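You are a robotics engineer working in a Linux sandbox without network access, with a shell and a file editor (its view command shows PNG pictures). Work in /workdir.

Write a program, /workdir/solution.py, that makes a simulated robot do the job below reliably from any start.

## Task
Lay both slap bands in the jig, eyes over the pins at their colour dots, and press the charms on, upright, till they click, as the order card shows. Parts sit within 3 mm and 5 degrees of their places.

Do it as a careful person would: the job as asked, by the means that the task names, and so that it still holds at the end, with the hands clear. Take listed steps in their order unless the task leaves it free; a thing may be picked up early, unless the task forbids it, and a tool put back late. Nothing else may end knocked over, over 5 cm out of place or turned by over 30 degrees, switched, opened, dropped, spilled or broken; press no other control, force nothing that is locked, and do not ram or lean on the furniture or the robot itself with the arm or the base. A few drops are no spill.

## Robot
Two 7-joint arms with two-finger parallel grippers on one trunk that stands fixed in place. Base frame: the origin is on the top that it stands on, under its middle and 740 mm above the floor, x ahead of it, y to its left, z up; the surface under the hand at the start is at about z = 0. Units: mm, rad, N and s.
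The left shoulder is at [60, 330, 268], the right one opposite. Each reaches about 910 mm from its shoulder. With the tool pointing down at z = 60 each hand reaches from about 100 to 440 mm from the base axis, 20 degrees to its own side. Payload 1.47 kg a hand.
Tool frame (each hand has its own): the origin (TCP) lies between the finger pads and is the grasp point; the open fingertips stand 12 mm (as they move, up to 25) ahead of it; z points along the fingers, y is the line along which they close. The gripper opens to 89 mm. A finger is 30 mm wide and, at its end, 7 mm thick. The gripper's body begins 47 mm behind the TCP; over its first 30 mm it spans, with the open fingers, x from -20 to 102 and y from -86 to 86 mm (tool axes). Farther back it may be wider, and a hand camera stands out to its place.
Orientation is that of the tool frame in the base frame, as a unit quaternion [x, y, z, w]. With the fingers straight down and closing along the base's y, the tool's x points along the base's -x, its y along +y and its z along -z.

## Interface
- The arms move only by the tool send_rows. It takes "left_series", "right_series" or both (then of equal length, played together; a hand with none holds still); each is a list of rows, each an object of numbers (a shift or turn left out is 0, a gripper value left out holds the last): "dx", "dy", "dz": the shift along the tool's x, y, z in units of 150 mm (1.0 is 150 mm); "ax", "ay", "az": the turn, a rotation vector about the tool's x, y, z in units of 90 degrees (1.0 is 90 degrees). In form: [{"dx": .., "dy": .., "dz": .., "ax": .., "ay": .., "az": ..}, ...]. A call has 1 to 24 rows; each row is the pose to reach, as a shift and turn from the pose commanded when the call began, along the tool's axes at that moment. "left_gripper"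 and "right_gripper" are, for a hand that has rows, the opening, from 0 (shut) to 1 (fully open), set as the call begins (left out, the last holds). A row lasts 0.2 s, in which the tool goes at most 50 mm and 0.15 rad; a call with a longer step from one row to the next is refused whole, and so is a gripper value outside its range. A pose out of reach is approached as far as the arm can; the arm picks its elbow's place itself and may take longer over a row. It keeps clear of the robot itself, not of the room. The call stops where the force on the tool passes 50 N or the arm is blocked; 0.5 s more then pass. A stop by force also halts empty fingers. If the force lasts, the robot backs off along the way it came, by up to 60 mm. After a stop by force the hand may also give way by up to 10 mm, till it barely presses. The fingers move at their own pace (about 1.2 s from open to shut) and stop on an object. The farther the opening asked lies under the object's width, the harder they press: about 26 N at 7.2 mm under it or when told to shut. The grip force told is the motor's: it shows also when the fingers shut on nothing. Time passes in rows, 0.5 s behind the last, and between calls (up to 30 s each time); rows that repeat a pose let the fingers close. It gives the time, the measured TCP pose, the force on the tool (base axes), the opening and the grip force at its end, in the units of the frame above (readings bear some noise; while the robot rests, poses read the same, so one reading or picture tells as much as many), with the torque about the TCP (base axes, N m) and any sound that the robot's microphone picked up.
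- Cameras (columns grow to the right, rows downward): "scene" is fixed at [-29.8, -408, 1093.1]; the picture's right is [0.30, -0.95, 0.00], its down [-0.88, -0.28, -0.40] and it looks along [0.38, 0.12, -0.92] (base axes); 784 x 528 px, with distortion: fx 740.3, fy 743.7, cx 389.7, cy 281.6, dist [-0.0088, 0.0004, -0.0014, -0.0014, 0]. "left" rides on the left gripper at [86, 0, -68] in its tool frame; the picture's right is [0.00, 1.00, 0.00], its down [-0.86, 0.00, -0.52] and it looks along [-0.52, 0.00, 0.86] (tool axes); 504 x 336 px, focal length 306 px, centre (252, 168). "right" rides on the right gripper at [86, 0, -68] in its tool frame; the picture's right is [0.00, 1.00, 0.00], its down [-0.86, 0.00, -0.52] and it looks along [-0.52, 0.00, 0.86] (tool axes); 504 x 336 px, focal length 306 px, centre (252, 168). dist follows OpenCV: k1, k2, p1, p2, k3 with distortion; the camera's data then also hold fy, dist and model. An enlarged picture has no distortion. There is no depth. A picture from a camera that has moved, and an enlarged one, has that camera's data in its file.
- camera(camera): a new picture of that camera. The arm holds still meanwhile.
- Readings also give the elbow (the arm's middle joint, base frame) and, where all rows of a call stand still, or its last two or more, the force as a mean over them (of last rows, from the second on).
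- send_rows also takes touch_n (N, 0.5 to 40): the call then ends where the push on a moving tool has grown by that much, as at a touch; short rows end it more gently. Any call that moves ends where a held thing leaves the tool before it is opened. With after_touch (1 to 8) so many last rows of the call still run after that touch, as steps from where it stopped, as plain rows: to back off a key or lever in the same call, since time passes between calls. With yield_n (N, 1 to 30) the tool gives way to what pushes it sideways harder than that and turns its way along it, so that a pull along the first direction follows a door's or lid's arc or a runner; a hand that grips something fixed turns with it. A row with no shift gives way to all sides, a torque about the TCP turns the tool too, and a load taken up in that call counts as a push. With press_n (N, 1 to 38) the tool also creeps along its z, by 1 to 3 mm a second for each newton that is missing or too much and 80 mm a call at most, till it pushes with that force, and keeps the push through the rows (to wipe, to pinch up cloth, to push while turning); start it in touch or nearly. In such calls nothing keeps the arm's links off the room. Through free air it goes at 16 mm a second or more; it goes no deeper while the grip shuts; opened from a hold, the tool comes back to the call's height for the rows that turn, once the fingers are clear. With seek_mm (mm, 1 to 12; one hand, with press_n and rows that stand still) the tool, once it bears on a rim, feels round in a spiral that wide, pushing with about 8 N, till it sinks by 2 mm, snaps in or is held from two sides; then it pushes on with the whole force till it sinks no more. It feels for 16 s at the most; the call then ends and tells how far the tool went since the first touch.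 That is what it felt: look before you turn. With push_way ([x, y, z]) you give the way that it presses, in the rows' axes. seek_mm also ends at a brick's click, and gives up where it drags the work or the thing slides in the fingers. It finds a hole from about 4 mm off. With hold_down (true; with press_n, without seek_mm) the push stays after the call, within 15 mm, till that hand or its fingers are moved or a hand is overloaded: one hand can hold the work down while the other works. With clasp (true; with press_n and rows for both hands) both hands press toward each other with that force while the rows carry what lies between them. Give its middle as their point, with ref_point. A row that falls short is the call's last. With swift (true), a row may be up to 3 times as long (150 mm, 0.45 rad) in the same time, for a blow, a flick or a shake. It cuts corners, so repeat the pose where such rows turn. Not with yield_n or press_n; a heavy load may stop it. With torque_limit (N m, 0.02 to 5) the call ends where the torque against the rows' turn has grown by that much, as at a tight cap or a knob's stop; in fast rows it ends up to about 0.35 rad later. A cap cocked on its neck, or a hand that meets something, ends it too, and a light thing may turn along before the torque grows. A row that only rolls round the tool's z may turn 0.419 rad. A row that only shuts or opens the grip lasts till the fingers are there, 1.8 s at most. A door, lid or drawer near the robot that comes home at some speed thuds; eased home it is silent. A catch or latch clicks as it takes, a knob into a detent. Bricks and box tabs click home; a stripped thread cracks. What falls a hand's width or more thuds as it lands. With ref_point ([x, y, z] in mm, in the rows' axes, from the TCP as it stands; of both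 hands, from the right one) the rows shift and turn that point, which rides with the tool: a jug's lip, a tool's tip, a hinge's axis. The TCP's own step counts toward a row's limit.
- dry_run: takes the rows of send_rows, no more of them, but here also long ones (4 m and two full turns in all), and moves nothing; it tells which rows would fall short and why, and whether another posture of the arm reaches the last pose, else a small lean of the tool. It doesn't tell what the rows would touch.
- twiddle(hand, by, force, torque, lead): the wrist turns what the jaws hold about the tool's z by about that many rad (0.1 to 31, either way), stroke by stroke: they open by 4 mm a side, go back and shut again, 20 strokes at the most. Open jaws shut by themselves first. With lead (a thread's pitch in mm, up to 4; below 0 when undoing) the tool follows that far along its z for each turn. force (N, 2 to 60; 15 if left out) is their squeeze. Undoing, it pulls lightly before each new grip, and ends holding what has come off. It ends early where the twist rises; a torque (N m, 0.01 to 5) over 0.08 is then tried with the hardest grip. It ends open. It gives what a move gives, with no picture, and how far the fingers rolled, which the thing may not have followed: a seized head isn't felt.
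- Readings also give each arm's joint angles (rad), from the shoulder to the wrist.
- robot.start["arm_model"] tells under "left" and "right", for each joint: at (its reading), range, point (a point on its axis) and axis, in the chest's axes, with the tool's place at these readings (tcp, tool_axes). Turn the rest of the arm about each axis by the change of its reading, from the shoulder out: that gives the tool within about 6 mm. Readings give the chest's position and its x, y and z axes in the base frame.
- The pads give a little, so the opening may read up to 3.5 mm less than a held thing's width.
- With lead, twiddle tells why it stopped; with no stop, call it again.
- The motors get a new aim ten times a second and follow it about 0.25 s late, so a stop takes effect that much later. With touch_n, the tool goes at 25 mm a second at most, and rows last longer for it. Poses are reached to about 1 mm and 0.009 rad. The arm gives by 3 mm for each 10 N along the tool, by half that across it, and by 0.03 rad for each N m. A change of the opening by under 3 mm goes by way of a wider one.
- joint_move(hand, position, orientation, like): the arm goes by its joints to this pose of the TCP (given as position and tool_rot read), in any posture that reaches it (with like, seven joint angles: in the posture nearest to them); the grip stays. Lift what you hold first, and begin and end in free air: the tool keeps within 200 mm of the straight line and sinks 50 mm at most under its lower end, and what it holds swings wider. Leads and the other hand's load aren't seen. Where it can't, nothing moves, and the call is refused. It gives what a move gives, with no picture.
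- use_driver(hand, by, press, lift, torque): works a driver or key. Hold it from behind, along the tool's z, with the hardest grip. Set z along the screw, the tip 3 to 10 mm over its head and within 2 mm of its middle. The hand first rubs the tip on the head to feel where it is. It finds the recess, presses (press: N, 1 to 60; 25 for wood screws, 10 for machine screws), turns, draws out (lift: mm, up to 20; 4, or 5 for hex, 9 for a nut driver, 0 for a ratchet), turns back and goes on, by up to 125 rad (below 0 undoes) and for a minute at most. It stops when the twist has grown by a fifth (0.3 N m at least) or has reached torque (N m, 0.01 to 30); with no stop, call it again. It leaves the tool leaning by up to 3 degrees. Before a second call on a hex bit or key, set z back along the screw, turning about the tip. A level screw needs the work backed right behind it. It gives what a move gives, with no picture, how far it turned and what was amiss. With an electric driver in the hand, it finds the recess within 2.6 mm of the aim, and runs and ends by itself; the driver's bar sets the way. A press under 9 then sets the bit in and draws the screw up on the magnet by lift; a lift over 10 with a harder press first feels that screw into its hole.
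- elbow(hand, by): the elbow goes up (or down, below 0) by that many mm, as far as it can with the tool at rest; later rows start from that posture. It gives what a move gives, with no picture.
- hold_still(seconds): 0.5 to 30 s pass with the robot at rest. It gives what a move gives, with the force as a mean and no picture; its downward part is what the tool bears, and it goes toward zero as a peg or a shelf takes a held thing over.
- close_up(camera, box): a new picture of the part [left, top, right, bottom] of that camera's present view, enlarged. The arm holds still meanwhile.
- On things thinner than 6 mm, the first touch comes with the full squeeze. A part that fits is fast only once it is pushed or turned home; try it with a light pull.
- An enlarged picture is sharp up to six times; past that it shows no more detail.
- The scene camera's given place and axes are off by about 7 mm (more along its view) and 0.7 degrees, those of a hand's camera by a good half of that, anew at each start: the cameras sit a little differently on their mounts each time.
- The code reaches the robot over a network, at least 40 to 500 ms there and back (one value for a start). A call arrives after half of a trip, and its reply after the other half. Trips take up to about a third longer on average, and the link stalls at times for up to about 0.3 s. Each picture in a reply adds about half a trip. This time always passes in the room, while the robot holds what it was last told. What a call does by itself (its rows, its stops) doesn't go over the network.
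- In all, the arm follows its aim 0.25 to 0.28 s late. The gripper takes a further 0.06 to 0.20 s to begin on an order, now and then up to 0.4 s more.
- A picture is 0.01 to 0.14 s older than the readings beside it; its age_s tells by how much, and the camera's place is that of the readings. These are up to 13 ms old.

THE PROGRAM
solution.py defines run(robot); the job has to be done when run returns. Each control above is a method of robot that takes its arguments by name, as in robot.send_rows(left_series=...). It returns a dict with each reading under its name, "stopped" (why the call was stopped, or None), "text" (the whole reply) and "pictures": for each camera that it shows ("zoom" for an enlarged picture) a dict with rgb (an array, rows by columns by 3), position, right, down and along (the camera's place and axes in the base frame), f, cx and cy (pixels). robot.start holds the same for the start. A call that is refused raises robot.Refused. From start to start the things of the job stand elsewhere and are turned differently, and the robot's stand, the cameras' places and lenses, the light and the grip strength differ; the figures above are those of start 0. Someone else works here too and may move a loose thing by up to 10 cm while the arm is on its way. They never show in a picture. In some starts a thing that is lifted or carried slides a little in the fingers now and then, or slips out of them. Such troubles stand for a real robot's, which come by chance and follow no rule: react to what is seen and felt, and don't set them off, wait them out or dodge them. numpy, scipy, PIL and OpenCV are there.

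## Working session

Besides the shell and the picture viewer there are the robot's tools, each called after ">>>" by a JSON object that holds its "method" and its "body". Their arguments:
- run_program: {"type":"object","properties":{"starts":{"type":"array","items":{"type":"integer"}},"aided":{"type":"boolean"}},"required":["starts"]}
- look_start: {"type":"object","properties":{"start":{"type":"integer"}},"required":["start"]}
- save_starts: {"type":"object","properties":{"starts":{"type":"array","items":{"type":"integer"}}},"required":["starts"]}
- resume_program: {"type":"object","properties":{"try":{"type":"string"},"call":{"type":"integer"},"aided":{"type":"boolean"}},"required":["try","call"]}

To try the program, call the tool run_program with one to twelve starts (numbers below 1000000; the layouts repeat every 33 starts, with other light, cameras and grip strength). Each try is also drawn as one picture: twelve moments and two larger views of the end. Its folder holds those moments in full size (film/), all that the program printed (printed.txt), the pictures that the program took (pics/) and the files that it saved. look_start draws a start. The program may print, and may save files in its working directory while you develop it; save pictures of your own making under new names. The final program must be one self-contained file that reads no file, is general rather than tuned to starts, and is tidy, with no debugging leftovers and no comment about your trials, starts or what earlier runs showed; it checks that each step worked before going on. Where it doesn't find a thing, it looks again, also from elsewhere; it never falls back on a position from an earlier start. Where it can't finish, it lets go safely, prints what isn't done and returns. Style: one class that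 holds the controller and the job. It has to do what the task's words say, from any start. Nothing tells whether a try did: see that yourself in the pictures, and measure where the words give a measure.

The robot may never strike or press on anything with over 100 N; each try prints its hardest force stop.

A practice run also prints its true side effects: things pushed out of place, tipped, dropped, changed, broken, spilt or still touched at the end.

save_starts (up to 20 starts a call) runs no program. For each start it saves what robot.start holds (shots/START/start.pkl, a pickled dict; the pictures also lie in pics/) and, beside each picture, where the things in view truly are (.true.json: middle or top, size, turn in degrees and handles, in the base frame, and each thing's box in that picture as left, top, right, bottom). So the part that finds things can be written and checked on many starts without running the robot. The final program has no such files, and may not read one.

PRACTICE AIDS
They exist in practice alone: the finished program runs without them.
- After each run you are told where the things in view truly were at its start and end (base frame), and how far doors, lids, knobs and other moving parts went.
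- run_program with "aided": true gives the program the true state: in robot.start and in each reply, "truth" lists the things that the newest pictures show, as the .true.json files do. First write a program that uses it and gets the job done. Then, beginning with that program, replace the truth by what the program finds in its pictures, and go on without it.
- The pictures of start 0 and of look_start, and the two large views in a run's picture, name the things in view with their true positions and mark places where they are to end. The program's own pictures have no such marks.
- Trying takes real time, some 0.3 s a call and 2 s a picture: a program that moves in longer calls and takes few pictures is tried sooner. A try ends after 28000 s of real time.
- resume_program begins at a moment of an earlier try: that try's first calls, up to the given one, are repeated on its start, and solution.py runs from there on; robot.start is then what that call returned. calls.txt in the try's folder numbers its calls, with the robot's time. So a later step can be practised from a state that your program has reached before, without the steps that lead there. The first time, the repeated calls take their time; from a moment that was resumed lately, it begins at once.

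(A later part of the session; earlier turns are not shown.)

```bash
cd /workdir; ls; wc -l src/*; cat src/a_head.py
```

```text
dev
pics
plot_layouts.py
runs
shots
solution.py
src
src_v1
src_v2
src_v3
start0
v
  133 src/a_head.py
  154 src/b_vision.py
  125 src/c_survey.py
  103 src/d_card.py
  123 src/e_charm.py
  321 src/f_ctrl.py
  214 src/g_find.py
  462 src/h_job.py
 1635 total
"""Lays two slap bands in their jig and presses charms onto them as the order card shows.

Everything is found with the two hand cameras. Lengths are in mm, angles in rad, poses are 4 x 4
matrices in the base frame. The x axis of the jig and of a band runs from the eye to the far end;
the y axis of a charm points to the top of its sign. The origin of each lies in its top face.
"""
from contextlib import suppress
from functools import lru_cache
from itertools import islice, product
from types import SimpleNamespace as Thing

import cv2
import numpy as np
from numpy import radians as rad
from numpy.linalg import inv, norm
from scipy import ndimage
from scipy.spatial.transform import Rotation

SIDE = {'left': 1, 'right': -1}
PICTURE = np.array([504, 336])

JIG_TOP = 20.0
LANES = (36.0, -36.0)
EYE_X = -104.0
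STUDS_X = -76.0 + 28.0 * np.arange(7)
DOTS = np.array([[-128.0, y, 0.0] for y in LANES])
GUIDES = np.array([[108.0, y + side * 16.8, 2.5] for y in LANES for side in (1, -1)])
BAND_THICK, BAND_WIDTH, REST_TOP, RIDGE_X = 3.0, 25.0, 16.0, 70.0
CHARM_THICK, CHARM_WIDTH, BOARD_TOP = 10.0, 20.0, 7.0
BAND_LEVELS = BAND_THICK + np.array([0.0, REST_TOP, JIG_TOP])
CHARM_LEVELS = CHARM_THICK + np.array([0.0, BOARD_TOP, JIG_TOP, JIG_TOP + BAND_THICK])
LEANING = rad(11)


# ---------------------------------------------------------------- geometry

def wrap(angle, period=2 * np.pi):
    return (angle + period / 2) % period - period / 2


def frame(shift=(0, 0, 0), turn=(0, 0, 0)):
    pose = np.eye(4)
    pose[:3, :3] = Rotation.from_rotvec(turn).as_matrix()
    pose[:3, 3] = shift
    return pose


def level(place, yaw):
    return frame(place, (0, 0, yaw))


def tool(place, yaw, pitch=0.0):
    """A tool that points down, with its camera on the side that yaw names."""
    return level(place, yaw) @ frame(turn=(np.pi, 0, 0)) @ frame(turn=(0, pitch, 0))


def heading(pose):
    return np.arctan2(pose[1, 0], pose[0, 0])


def tilt(pose):
    return np.arccos(np.clip(pose[2, 2], -1, 1))


def turn_between(a, b):
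    return Rotation.from_matrix(a[:3, :3].T @ b[:3, :3]).as_rotvec()


def carry(pose, points):
    return np.asarray(points, float) @ pose[:3, :3].T + pose[:3, 3]


def raised(pose, by):
    return frame((0, 0, by)) @ pose


def apart(a, b):
    """The distance over the table between two poses."""
    return norm(a[:2, 3] - b[:2, 3])


def lattice(xs, ys, zs):
    return np.array(list(product(xs, ys, zs)), float)


def ring(x, y, z, radius, angles=np.arange(0, 360, 10)):
    a = rad(angles)
    return np.c_[x + radius * np.cos(a), y + radius * np.sin(a), np.full(len(a), z)]


def tip_reach(opening):
    """How far the fingertips stand ahead of the TCP."""
    return np.sqrt(55.0 ** 2 - ((opening - 18.0) / 2) ** 2) - 29.6


def finger_corners(opening, side):
    """A convex body around one finger, in tool axes."""
    inner, tip = opening / 2, tip_reach(opening)
    return np.vstack([lattice((-15, 15), (side * inner, side * (inner + thick)), [tip - back])
                      for back, thick in ((0, 7), (28, 15), (62, 34))])


# ---------------------------------------------------------------- shapes of the parts

def outline(points, hole=False, convex=True, weight=1.0, crease=False):
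    """An outline where the thing's own colour ends or, for a crease, where the colour changes at all."""
    return Thing(points=np.asarray(points, float), sign=-1 if hole else 1, convex=convex, weight=weight, crease=crease)


def band_corners():
    quarter = np.arange(0, 91, 15)
    corners = ((1, 1, 8.5, 0), (-1, 1, 6.0, 90), (-1, -1, 6.0, 180), (1, -1, 8.5, 270))
    return np.vstack([ring(sx * (115 - r), sy * (BAND_WIDTH / 2 - r), z, r, a + quarter)
                      for sx, sy, r, a in corners for z in (-0.3, 0.3 - BAND_THICK)])


def stud_outline(x):
    return outline(np.vstack([ring(x, 0, 3.6, 2.75), ring(x, 0, 5.0, 1.6)]), hole=True)


JIG = Thing(body=lattice(np.arange(-120, 121, 16), (-66, -8, 8, 66), [0]),
            parts=[outline(lattice((-139.7, 139.7), (-74.7, 74.7), (-0.5, -19.5)), weight=0.4)]
            + [outline(ring(*dot, 6.0), hole=True) for dot in DOTS]
            + [outline(guide + lattice((-3.9, 3.9), (-3.5, 3.5), (-2.5, 2.3)), hole=True) for guide in GUIDES])
BAND = Thing(body=lattice(np.arange(-90, 107, 7), (-7, 7), [0]),
             parts=[outline(band_corners()), outline(ring(EYE_X, 0, -1.5, 3.0), hole=True)]
             + [stud_outline(x) for x in STUDS_X])
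LAID_BAND = Thing(body=BAND.body, parts=[BAND.parts[0], stud_outline(EYE_X), *BAND.parts[2:]])
RIM = Thing(body=ring(0, 0, 0, 8.3),
            parts=[outline(np.vstack([ring(0, 0, z, r, np.arange(0, 360, 5)) for z, r in ((0, 9), (-1, 10), (-9.4, 10))]),
                           crease=True),
                   outline(ring(0, 0, 0, 9, np.arange(0, 360, 5)), weight=0.5, crease=True)])
CHARM_BODY, BAND_BODY = RIM.parts[0].points, lattice(np.linspace(-115, 115, 13), (-12.5, 12.5), (0, -BAND_THICK))
```

```bash
cd /workdir; cat src/b_vision.py src/c_survey.py
```

```text
# ---------------------------------------------------------------- pictures

def project(view, points):
    """Pixel places and depths of points given in the base frame."""
    seen = carry(inv(view.eye), points)
    depth = np.maximum(seen[..., 2], 1.0)
    return seen[..., :2] / depth[..., None] * view.f + view.centre, depth


def ground(view, pixels, z):
    """Where the rays of these pixels meet the level z."""
    flat = (np.asarray(pixels, float) - view.centre) / view.f
    rays = np.concatenate([flat, np.ones_like(flat[..., :1])], -1) @ view.eye[:3, :3].T
    return view.eye[:3, 3] + rays * (z - view.eye[2, 3]) / np.minimum(rays[..., 2:], -1e-3)


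def sample(image, pixels):
    pixels = np.asarray(pixels, np.float32)
    rows = pixels if pixels.ndim == 3 else pixels.reshape(1, -1, 2)
    values = cv2.remap(image, rows, None, cv2.INTER_LINEAR)
    return values.reshape(pixels.shape[:-1] + image.shape[2:])


def visible(view, pixels):
    return sample(view.clear, pixels) > 0.99


def hide(view, points, margin=2.0):
    """Leaves the convex body with these corners out of all later measurements in this view."""
    pixels, depth = project(view, points)
    rim = np.vstack([pixels + np.outer(margin * view.f / depth, way) for way in product((-1, 1), repeat=2)])
    cv2.fillConvexPoly(view.clear, cv2.convexHull(np.clip(rim, -3e4, 3e4).astype(np.int32)), 0.0)


SHADED = np.float32([1, 1, 1, 2.5])


def tint(rgb):
    """Colour coordinates in which shade counts for little (and for more, once multiplied by SHADED)."""
    rgb = np.asarray(rgb, np.float32) + 10
    total = rgb.sum(-1, keepdims=True)
    return np.concatenate([rgb / total, 0.07 * np.log(total)], -1)


def make_view(picture, correction):
    axes = Rotation.from_matrix(np.c_[picture['right'], picture['down'], picture['along']])
    told = frame(picture['position'], axes.as_rotvec())
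    rgb = np.asarray(picture['rgb'], np.float32)
    return Thing(rgb=rgb, tint=tint(cv2.GaussianBlur(rgb, (0, 0), 0.6)), told=told, eye=told @ correction,
                 f=picture['f'], centre=np.array([picture['cx'], picture['cy']]) - 0.5,
                 clear=np.ones(rgb.shape[:2], np.float32))


def trace(view, pose, part):
    """Points along a part's outline as this view sees it, and its directions there (object frame)."""
    eye = carry(inv(pose), view.eye[:3, 3])
    points = part.points
    if part.convex:
        shadow = (points[:, :2] - eye[:2]) / np.maximum(eye[2] - points[:, 2:], 1.0) * 100
        points = points[cv2.convexHull(shadow.astype(np.float32), returnPoints=False)[:, 0]]
    steps = np.roll(points, -1, 0) - points
    lengths = norm(steps, axis=1) + 1e-9
    run = np.r_[0, np.cumsum(lengths)]
    count = int(np.clip(run[-1] * view.f / norm(eye - points.mean(0)) / 2.5, 12, 240))
    at = (np.arange(count) + 0.5) * run[-1] / count
    index = np.searchsorted(run, at) - 1
    ways = steps[index] / lengths[index, None]
    return points[index] + ways * (at - run[index])[:, None], ways * part.sign


def find_edges(view, pose, model, reach):
    """Looks across the model's outlines, up to reach mm, for the place where its colour ends."""
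    pixels, _ = project(view, carry(pose, model.body))
    pixels = pixels[visible(view, pixels)]
    colour = getattr(model, 'colour', None)
    if len(pixels) >= (3 if colour is None else 10):
        colour = np.median(sample(view.tint, pixels), 0)
    if colour is None:
        return None
    traces = [trace(view, pose, part) for part in model.parts]
    points, ways = (np.vstack(column) for column in zip(*traces))
    parts = np.repeat(np.arange(len(traces)), [len(t[0]) for t in traces])
    pixels, depth = project(view, carry(pose, points))
    along = project(view, carry(pose, points + 0.1 * ways))[0] - pixels
    normals = np.c_[-along[:, 1], along[:, 0]] / (norm(along, axis=1, keepdims=True) + 1e-9)
    scale = view.f / depth
    span = np.maximum(reach * scale, 2.5)
    offsets = np.linspace(-1.4, 1.4, 29)
    lines = pixels[:, None] + normals[:, None] * (span[:, None] * offsets)[..., None]
    keep = visible(view, lines[:, 7:22]).all(1)
    if keep.sum() < 8:
        return None
    colours = sample(view.tint, lines[keep])
    rise = ndimage.gaussian_filter1d(np.minimum(norm(colours - colour, axis=2), 0.3), 1.3, axis=1, order=1)
    change = norm(ndimage.gaussian_filter1d(colours * SHADED, 1.3, axis=1, order=1), axis=2)
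    rise = np.where(np.array([part.crease for part in model.parts])[parts[keep], None], change, rise)
    rise *= ndimage.minimum_filter1d(visible(view, lines[keep]), 5, axis=1)
    best = 4 + np.argmax((rise * (1 - 0.3 * offsets ** 2))[:, 4:-4], 1)
    before, peak, after = (rise[np.arange(len(best)), best + k] for k in (-1, 0, 1))
    between = np.clip(0.5 * (before - after) / np.minimum(before - 2 * peak + after, -1e-9), -1, 1)
    found = pixels[keep] + normals[keep] * ((offsets[best] + 0.1 * between) * span[keep])[:, None]
    return Thing(view=view, points=points[keep], normals=normals[keep], found=found, parts=parts[keep],
                 scale=scale[keep], span=span[keep], sharp=peak > 0.004)


def fit(views, model, guess, spread, reaches=(6, 4, 2.5, 1.5, 1, 0.7), calibrate=False):
    """Fits a part's pose to its outlines in the views.

    spread tells how far the pose may lie from the guess (three shifts and three turns in the part's
    axes, the turns in degrees). With calibrate, the camera's seat on its mount is fitted too.
    The result holds the share of each outline that agrees with the pictures, and the points that do.
    """
    prior = np.r_[spread[:3], rad(spread[3:]), 0.5, [3.0] * 3 * calibrate, [0.01] * 3 * calibrate]
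    weights = np.array([part.weight for part in model.parts])
    state = np.zeros(len(prior))

    def unpack(x):
        seat = frame(x[7:10], x[10:]) if calibrate else np.eye(4)
        return guess @ frame(x[:3], x[3:6]), seat

    def misses(x):
        pose, seat = unpack(x)
        result = []
        for e, eye in edges:
            seen = carry(inv(eye @ seat) @ pose, e.points)
            pixels = seen[:, :2] / seen[:, 2:] * e.view.f + e.view.centre
            result.append(((pixels - e.found) * e.normals).sum(1) + x[6])
        return np.concatenate(result)

    for reach in reaches:
        pose, seat = unpack(state)
        edges = [(find_edges(Thing(**{**vars(v), 'eye': v.eye @ seat}), pose, model, reach), v.eye) for v in views]
        edges = [(e, eye) for e, eye in edges if e]
        if not edges:
            return Thing(pose=guess, seat=np.eye(4), agree=0 * weights, seen=0 * weights, matched=np.empty((0, 3)), score=0.0)
        points, parts, scale, span, sharp = (np.concatenate([getattr(e, name) for e, _ in edges])
                                             for name in ('points', 'parts', 'scale', 'span', 'sharp'))
        trust = sharp * weights[parts] / (0.8 ** 2 + (0.15 * scale) ** 2)
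        miss = misses(state)
        slopes = np.stack([misses(state + 1e-3 * step) - miss for step in np.diag(prior)], 1) * 1e3
        change = np.zeros(len(prior))
        for width in (0.8, 0.4, 0.25, 0.2):
            weight = trust / (1 + ((miss + slopes @ change) / (width * span)) ** 2)
            change = -np.linalg.solve(slopes.T * weight @ slopes + np.eye(len(prior)),
                                      slopes.T * weight @ miss + state / prior)
        state = state + change * prior
    good = sharp & (np.abs(misses(state)) < 0.7 + 0.3 * scale)
    seen = np.bincount(parts, minlength=len(weights))
    agree = np.bincount(parts, good, len(weights)) / np.maximum(seen, 1)
    pose, seat = unpack(state)
    return Thing(pose=pose, seat=seat, agree=agree, seen=seen, matched=points[good],
                 score=float(np.average(agree, weights=np.minimum(seen, 12))))


# ---------------------------------------------------------------- finding things on the table

MAP_STEP = 2.0
MAP = np.stack(np.meshgrid(np.arange(-40, 800, MAP_STEP), np.arange(-900, 900, MAP_STEP), indexing='ij'), -1)


def on_map(image, places):
    """Reads a map of the table at these places."""
    cells = (np.asarray(places, float)[..., :2] - MAP[0, 0]) / MAP_STEP
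    return sample(image.astype(np.float32), cells[..., ::-1])


def mosaic(views, images, z):
    """Lays one-channel images of the views onto the level z; each spot comes from its most central view."""
    points = np.dstack([MAP, np.full(MAP.shape[:2], z)])
    result, best = np.zeros((2,) + MAP.shape[:2], np.float32)
    for view, image in zip(views, images):
        pixels, _ = project(view, points)
        inside = sample(ndimage.distance_transform_edt(np.pad(view.clear, 1))[1:-1, 1:-1].astype(np.float32), pixels)
        better = inside > np.maximum(best, 1)
        result[better], best[better] = sample(image.astype(np.float32), pixels)[better], inside[better]
    return result


def has_hue(view, colour):
    way, chroma = colour[:3] - 1 / 3, view.tint[..., :3] - 1 / 3
    along = chroma @ way / (way @ way)
    across = norm(chroma - along[..., None] * way, axis=2)
    return (along > 0.55) & (across < 0.4 * along * norm(way)) & (view.clear > 0.5)


def bare_table(view, colour):
    """Where the view shows the table, whose colour is about this one."""
    chroma = cv2.GaussianBlur(view.tint, (0, 0), 1.0)[..., :3]
    alike = (norm(chroma - colour[:3], axis=2) < 0.05) & (view.clear > 0.5)
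    return norm(chroma - np.median(chroma[alike], 0), axis=2) < 0.04 if alike.mean() > 0.02 else alike


def colour_at(views, points):
    looks = [(view, project(view, points)[0]) for view in views]
    colours = np.vstack([sample(view.tint, pixels)[visible(view, pixels)] for view, pixels in looks])
    return np.median(colours, 0) if len(colours) else None


def spots(view, width, z):
    """Places and strengths of things about this wide that differ from all round them, clearest first."""
    size = width * view.f / (view.eye[2, 3] - z)
    colours = np.dstack([view.tint[..., 1:] * SHADED[1:], view.tint[..., 0], view.clear])
    weakest, ways = np.ones_like(view.clear), np.zeros_like(view.clear)
    for way in ring(0, 0, 0, size * 1.1, np.arange(0, 360, 15))[:, :2]:
        beside = cv2.warpAffine(colours, np.c_[np.eye(2), way], tuple(PICTURE))
        known = (beside[..., 4] * view.clear > 0.99).astype(np.float32)
        differs = np.minimum(norm((beside - colours)[..., :4], axis=2), 0.2) * known
        share, total = (cv2.GaussianBlur(image, (0, 0), size / 4) for image in (known, differs))
        weakest = np.where(share > 0.8, np.minimum(weakest, total / (share + 1e-6)), weakest)
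        ways += share > 0.8
    strength = weakest * (ways > 13)
    rows, columns = np.nonzero((strength > 0.03) & (strength == ndimage.maximum_filter(strength, int(size * 1.3) | 1)))
    order = np.argsort(-strength[rows, columns])
    return ground(view, np.c_[columns, rows][order], z), strength[rows, columns][order]


def locate_jig(views):
    """The jig's rough pose, from the pattern of its two dots and four guides."""
    found = np.vstack([spots(view, 11.0, JIG_TOP)[0] for view in views])[:, :2]
    marks = np.vstack([DOTS, GUIDES])[:, :2]
    gaps = norm(found[:, None] - found, axis=2)
    guesses = []
    for a, b in product(marks[:2], marks[2:]):
        for i, j in zip(*np.nonzero(np.abs(gaps - norm(b - a)) < 9)):
            yaw = np.arctan2(*(found[j] - found[i])[::-1]) - np.arctan2(*(b - a)[::-1])
            turn = np.array([[np.cos(yaw), np.sin(yaw)], [-np.sin(yaw), np.cos(yaw)]])
            centre = (found[i] + found[j] - (a + b) @ turn) / 2
            misses = norm((marks @ turn + centre)[:, None] - found, axis=2).min(1)
            between = (np.abs((found - centre) @ turn.T) < (125, 12)).all(1).sum()
            guesses.append((np.minimum(misses, 12).sum() + 4 * between, *centre, yaw))
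    poses = []
    for _, x, y, yaw in sorted(guesses):
        if len(poses) < 8 and all(norm(p[:2, 3] - (x, y)) > 8 or abs(wrap(heading(p) - yaw)) > 0.1 for p in poses):
            poses.append(level((x, y, JIG_TOP), yaw))
    fits = [fit([view], JIG, pose, (9, 9, 5, .3, .3, 3), (10, 7, 4, 3)) for pose in poses for view in views]
    return max(fits, key=lambda result: result.agree[1:] @ (result.seen[1:] > 5) + result.agree[0], default=None)


def band_guesses(views, colour):
    """Rough poses of the long, narrow things of this colour, the longest first."""
    top = REST_TOP + BAND_THICK
    mask = ndimage.binary_fill_holes(mosaic(views, [has_hue(view, colour) for view in views], top) > 0.5)
    labels, _ = ndimage.label(mask)
    guesses = []
    for label in 1 + np.nonzero(np.bincount(labels.ravel())[1:] * MAP_STEP ** 2 > 1500)[0]:
        places = MAP[labels == label]
        way = np.linalg.eigh(np.cov(places.T))[1][:, 1]
        along = (places - places.mean(0)) @ way
        width = np.sqrt(12) * np.std(places @ (way[1], -way[0]))
        if 90 < np.ptp(along) < 270 and 15 < width < 40:
            middle = places.mean(0) + way * (along.max() + along.min()) / 2
            guesses.append((np.ptp(along), level((*middle, top), np.arctan2(way[1], way[0]))))
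    return [pose for _, pose in sorted(guesses, key=lambda guess: -guess[0])]


def shows_ends(band):
    """Whether a band's fit rests on both its ends, without which it could be off by a stud."""
    return all((band.matched[:, 0] * side > 111).sum() >= 3 for side in (1, -1))


def locate_band(view, colour):
    """The pose of the band of this colour, where the view shows its eye and both its ends, or None."""
    fits = []
    for guess, z, turn in product(band_guesses([view], colour)[:2], (BAND_THICK, JIG_TOP), (0, np.pi)):
        place = ground(view, project(view, guess[:3, 3])[0], z)
        found = fit([view], BAND, level(place, heading(guess) + turn), (6, 6, 8, 2, 4, 3), (6, 4, 2.5, 1.5, 1))
        if shows_ends(found) and found.score > 0.5 and found.agree[1] > 0.3:
            fits.append(found)
    return max(fits, key=lambda result: result.score).pose if fits else None


def laid_flat(view, pose, levels):
    """The pose put onto the nearest of these levels, along its line of sight, if it about lies there."""
    z = min(levels, key=lambda height: abs(height - pose[2, 3]))
    if abs(z - pose[2, 3]) > 3.4 or abs(pose[2, 0]) > rad(2) or tilt(pose) > LEANING:
        return pose
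    return level(ground(view, project(view, pose[:3, 3])[0], z), heading(pose))
```

```bash
cd /workdir; cat src/d_card.py src/e_charm.py
```

```text
# ---------------------------------------------------------------- the order card

CARD_PITCH, CARD_ROW, CARD_DISC = 48.7, 48.1, 20.6
CARD_FACE = lattice((-199, 221), (-133, 167), [0])
DISC = Thing(body=np.vstack([ring(0, 0, 0, 25, np.arange(45, 140, 15) + half) for half in (0, 180)]),
             parts=[outline(ring(0, 0, 0, CARD_DISC, np.arange(0, 360, 5)), hole=True)])
SIGN_SCALE = 0.86 * CHARM_WIDTH / 2 / CARD_DISC
FACE_STEP = 0.125
FACE = np.dstack(np.meshgrid(*[np.arange(-72, 73) * FACE_STEP] * 2) + (np.zeros((145, 145)),))
FACE_RADIUS = norm(FACE, axis=2)


def card_guess(views, colours):
    """The place where most of the lanes' colours is seen."""
    printed = mosaic(views, [sum(has_hue(view, colour) for colour in colours) for view in views], 90.0)
    densest = MAP.reshape(-1, 2)[np.argmax(cv2.GaussianBlur(printed, (0, 0), 70 / MAP_STEP))]
    return np.average(MAP, (0, 1), printed * (norm((MAP - densest) * (2, 1), axis=2) < 300) + 1e-9)


def strip_marks(view, colour):
    """Pixels of the eye and of the seven discs on the card's strip of this colour, or None."""
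    _, labels, stats, _ = cv2.connectedComponentsWithStats(has_hue(view, colour).astype(np.uint8))
    for label in 1 + np.argsort(-stats[1:, cv2.CC_STAT_AREA])[:3]:
        strip = (labels == label).astype(np.uint8)
        hull = cv2.fillConvexPoly(np.zeros_like(strip), cv2.convexHull(cv2.findNonZero(strip)), 1)
        room = cv2.GaussianBlur(ndimage.distance_transform_edt((hull > strip) & (view.clear > 0.5)), (0, 0), 1.0)
        holes = []
        for _ in range(8):
            row, column = np.unravel_index(np.argmax(room), room.shape)
            holes.append((column, row, room[row, column]))
            cv2.circle(room, (int(column), int(row)), int(1.45 * room[row, column]) + 1, 0.0, -1)
        holes = np.array(holes)
        holes = holes[np.argsort(norm(holes[:, :2] - holes[-1, :2], axis=1))]
        steps = np.maximum(norm(np.diff(holes[:, :2], axis=0), axis=1), 1)
        discs = holes[1:, 2] / steps
        if steps.min() > 8 and 0.25 < discs.min() and discs.max() < 0.6 and 0.04 < holes[0, 2] / steps[0] < 0.22:
            return holes[:, :2]
    return None


def planar_poses(view, points, pixels):
    """The poses of a flat pattern that bring its points onto these pixels, with their misses, best first."""
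    flat = (np.asarray(pixels, float) - view.centre) / view.f
    _, turns, shifts, misses = cv2.solvePnPGeneric(points, flat, np.eye(3), None, flags=cv2.SOLVEPNP_IPPE)
    return [(view.eye @ frame(shift.ravel(), turn.ravel()), float(miss[0]) * view.f)
            for turn, shift, miss in zip(turns, shifts, misses) if np.isfinite(turn).all()]


def locate_card(view, colours):
    """The card's pose and, for each lane's colour, the places of its seven discs on the card."""
    strips = [strip_marks(view, colour) for colour in colours]
    if any(strip is None for strip in strips):
        return None
    along, across = strips[0][-1] - strips[0][0], strips[0][3] - strips[1][3]
    upper = np.sign(along[1] * across[0] - along[0] * across[1])
    rows = [lattice((np.arange(8) - 3.5) * CARD_PITCH, [side * upper * CARD_ROW], [0]) for side in (1, -1)]
    for pose, miss in planar_poses(view, np.vstack(rows), np.vstack(strips))[:1]:
        if miss < 1.2:
            return pose, [row[1:] for row in rows]
    return None


def read_design(view, guess):
    """The sign on the card's disc at about this pose, as it looks on a charm."""
    disc = fit([view], DISC, guess, (3, 3, 8, 1.5, 1.5, .001), (3, 2, 1, 1))
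    if disc.score < 0.6 or disc.seen[0] < 0.8 * len(trace(view, disc.pose, DISC.parts[0])[0]):
        return None
    face = cv2.GaussianBlur(sample(view.rgb, project(view, carry(disc.pose, FACE / SIGN_SCALE))[0]), (0, 0), 0.8)
    edge = CARD_DISC * SIGN_SCALE
    paint = np.median(face[(FACE_RADIUS > 0.8 * edge) & (FACE_RADIUS < 0.88 * edge)], 0)
    differs = norm(face - paint, axis=2) * (FACE_RADIUS < 0.88 * edge)
    mask = differs > 0.5 * np.percentile(differs[FACE_RADIUS < 0.88 * edge], 92)
    ink = np.median(face[ndimage.binary_erosion(mask, iterations=2)], 0)
    fine = cv2.resize(differs.astype(np.float32), None, fx=4, fy=4, interpolation=cv2.INTER_CUBIC) > 0.5 * norm(ink - paint)
    parts = []
    for contour in cv2.findContours(fine.astype(np.uint8), cv2.RETR_LIST, cv2.CHAIN_APPROX_NONE)[0]:
        if len(contour) > 60:
            smooth = ndimage.gaussian_filter1d(contour[:, 0].astype(float), 4, axis=0, mode='wrap')[::4]
            points = ((smooth + 0.5) / 4 - 0.5) * FACE_STEP + FACE[0, 0, :2]
            parts.append(outline(np.c_[points, np.zeros(len(points))], convex=False))
    free = (ndimage.distance_transform_edt(~mask) * FACE_STEP > 0.8) & (FACE_RADIUS < 7.5)
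    design = Thing(mask=mask.astype(np.float32), contrast=ink - paint, parts=parts, body=FACE[free][::37])
    design.rosette, design.middle, design.stretch = rosette(design.mask)
    folds = {n: overlap(design.mask, turned(design.mask, 360 / n)) for n in range(2, 9)}
    design.round = min(folds.values()) > 0.75
    design.folds = 2 if design.round else max(folds, key=folds.get) if max(folds.values()) > 0.82 else 1
    return design


def turned(image, degrees):
    return ndimage.rotate(image, degrees, reshape=False, order=1)


def overlap(a, b):
    return np.minimum(a, b).sum() / np.maximum(a, b).sum()


def same_colours(a, b):
    """Whether two contrasts of sign against ground agree in sense and hue."""
    hue_a, hue_b = a - a.mean(), b - b.mean()
    return a.mean() * b.mean() > 0 and hue_a @ hue_b > 0.8 * norm(hue_a) * norm(hue_b) and norm(hue_a) > 0.06 * norm(a)


# ---------------------------------------------------------------- charms

ROSETTE_RADII = np.arange(0.1, 3.0, 0.14)
ROSETTE_TURNS = np.arange(0, 360, 3)


def rosette(mask):
    """A shape in polar form with its slant and size taken out, and the middle and stretch that do so."""
    pixels = np.argwhere(mask > 0.5)[:, ::-1]
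    middle = pixels.mean(0)
    values, axes = np.linalg.eigh(np.cov(pixels.T) + np.eye(2) / 12)
    stretch = axes * np.sqrt(values) @ axes.T
    polar = ROSETTE_RADII[:, None, None] * ring(0, 0, 0, 1, ROSETTE_TURNS)[:, :2]
    return sample(mask, middle + polar @ stretch), middle, stretch


def likeness(view, pose, design):
    """How well the picture shows this design on a charm at this pose, from 0 to 1."""
    inside = FACE_RADIUS < 8.0
    pixels, depth = project(view, carry(pose, FACE))
    inside &= visible(view, pixels)
    if inside.sum() < 8000:
        return 0.0
    soft = cv2.GaussianBlur(design.mask, (0, 0), 1.0 + 0.8 * depth.mean() / view.f / FACE_STEP)
    shading = np.c_[np.ones(inside.sum()), FACE[inside][:, :2]]
    both = np.c_[soft[inside], sample(view.rgb, pixels)[inside]]
    both -= shading @ np.linalg.lstsq(shading, both, rcond=None)[0]
    sign, seen = both[:, 0], both[:, 1:]
    contrast = sign @ seen / (sign @ sign)
    if not same_colours(contrast, design.contrast):
        return 0.0
    return float(np.corrcoef(sign, seen @ contrast)[0, 1])


def sign_guesses(view, designs, size):
    """Rough poses of all shapes in the view that look like one of the designs; size is pixels per mm."""
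    lab = cv2.cvtColor(cv2.GaussianBlur(view.rgb, (0, 0), max(0.6, 0.13 * size)) / 255, cv2.COLOR_RGB2Lab)
    channels = (lab[..., 0] * 2.55, lab[..., 1] * 2 + 110, lab[..., 2] * 2 + 100)
    finder = cv2.MSER_create(3, int(12 * size ** 2), int(140 * size ** 2), 0.5, 0.02)
    regions = [region for channel in channels
               for region in finder.detectRegions(np.clip(channel, 0, 255).astype(np.uint8))[0]]
    spectra = np.conj(np.fft.rfft([d.rosette * ROSETTE_RADII[:, None] for d in designs]))
    areas = np.array([d.rosette.sum(1) @ ROSETTE_RADII for d in designs])
    corners = lattice((-5, 5), (-5, 5), [0])
    guesses = []
    for region in regions:
        low = region.min(0) - 1
        if np.ptp(region, axis=0).max() > 22 * size:
            continue
        mask = np.zeros(np.ptp(region, axis=0)[::-1] + 3, np.float32)
        mask[tuple((region - low).T[::-1])] = 1
        polar, middle, stretch = rosette(mask[::-1].copy())
        common = np.fft.irfft((spectra * np.fft.rfft(polar)).sum(1))
        shares = common / (areas[:, None] + polar.sum(1) @ ROSETTE_RADII - common)
        for index in np.nonzero(shares.max(1) > max(0.62, shares.max() - 0.08))[0]:
            design = designs[index]
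            spokes = ((corners - FACE[0, 0])[:, :2] / FACE_STEP - design.middle) @ inv(design.stretch)
            near = np.nonzero(shares[index] > shares[index].max() - 0.05)[0]
            turns = Rotation.from_euler('z', ROSETTE_TURNS[near, None], degrees=True).as_matrix()[:, :2, :2]
            pixels = (middle + spokes @ turns.transpose(0, 2, 1) @ stretch) * (1, -1) + low + (0, len(mask) - 1)
            flat = ground(view, pixels, CHARM_THICK)[..., :2]
            sides = np.linalg.svd(np.stack([flat[:, 2] - flat[:, 0], flat[:, 1] - flat[:, 0]], 1), compute_uv=False)
            skew = 1 - sides[:, 1] / sides[:, 0]
            choice = np.argmin(skew) if skew.min() < 0.06 else np.argmax(shares[index, near])
            guesses.append(Thing(share=shares[index].max(), design=design, pixels=pixels[choice]))
    guesses.sort(key=lambda guess: -guess.share)
    kept = []
    for guess in guesses:
        twins = [k for k in kept if k.design is guess.design and norm((k.pixels - guess.pixels).mean(0)) < 5 * size]
        if len(twins) < 2 and all(norm(k.pixels - guess.pixels, axis=1).max() > 0.8 * size for k in twins):
            kept.append(guess)
    return [(k.design, pose) for k in kept for pose, _ in planar_poses(view, corners, k.pixels) if tilt(pose) < rad(75)]


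def fit_charm(view, design, guess, spread):
    pose = fit([view], design, guess, spread, (1.0, 0.7, 0.5, 0.4)).pose
    return Thing(design=design, pose=pose, score=likeness(view, pose, design))


def recognise(view, designs, distance):
    """The charms of these designs in the view, which lie at about this distance, the surest first."""
    found = []
    for design, guess in sign_guesses(view, designs, view.f / distance):
        if abs(guess[2, 3] - 15) < 0.3 * distance and likeness(view, guess, design) > 0.6:
            found.append(fit_charm(view, design, guess, (30, 30, 30, 15, 15, 15)))
    charms = []
    for charm in sorted(found, key=lambda c: 0.02 * tilt(c.pose) - c.score):
        charm.pixel = project(view, charm.pose[:3, 3])[0]
        if charm.score > 0.85 and all(norm(charm.pixel - c.pixel) > 9 * view.f / distance for c in charms):
            charms.append(charm)
    return charms


def size_up(view, charm):
    """Finds the rim round a recognised sign. The rim tells the charm's distance and its middle."""
    sign, eye = charm.pose, view.eye[:3, 3]
    if tilt(sign) < LEANING:
        turns = rad(np.arange(0, 180, 30)) if charm.design.round else [0]
        fits = [fit_charm(view, charm.design, level(sign[:3, 3], heading(sign) + turn), (9, 9, 9, .2, .2, 60))
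                for turn in turns]
        sign = max(fits, key=lambda c: c.score).pose
    rims = [trace(view, sign, part) for part in RIM.parts]
    points, ways = (np.vstack([rim[k][::3] for rim in rims]) for k in (0, 1))
    weights = np.concatenate([np.full(len(rim[0][::3]), part.weight) for rim, part in zip(rims, RIM.parts)])
    ratios = np.arange(0.8, 1.25, 0.008)
    shifts = lattice(*[np.arange(-1.2, 1.3, 0.2)] * 2, [0]) @ sign[:3, :3].T
    middles = (eye + ratios[:, None, None] * (sign[:3, 3] - eye) + shifts).reshape(-1, 3)
    colours = cv2.GaussianBlur(view.tint * SHADED, (0, 0), 1.0)
    outward = 0.15 * np.cross(ways, (0, 0, 1))
    inner, outer = (project(view, middles[:, None] + (points + side * outward) @ sign[:3, :3].T)[0] for side in (-1, 1))
    steps = np.minimum(norm(sample(colours, outer) - sample(colours, inner), axis=2), 0.08)
    pose = sign.copy()
    pose[:3, 3] = middles[np.argmax(steps * visible(view, outer) * visible(view, inner) @ weights)]
    rim = fit([view], RIM, pose, (1, 1, 2, .001, .001, .001), (0.4, 0.35))
    pose[:3, 3] = rim.pose[:3, 3]
    ratio = (pose[:3, 3] - eye) @ sign[:3, 2] / ((sign[:3, 3] - eye) @ sign[:3, 2])
    printed = np.diag([ratio, ratio, ratio, 1.0])
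    printed[:3, 3] = carry(inv(pose), eye + ratio * (sign[:3, 3] - eye))
    parts = [outline(carry(printed, part.points), convex=False) for part in charm.design.parts]
    return Thing(design=charm.design, pose=pose, printed=printed, score=charm.score, rim=rim.agree[0],
                 model=Thing(body=carry(printed, charm.design.body), parts=parts + RIM.parts))
```

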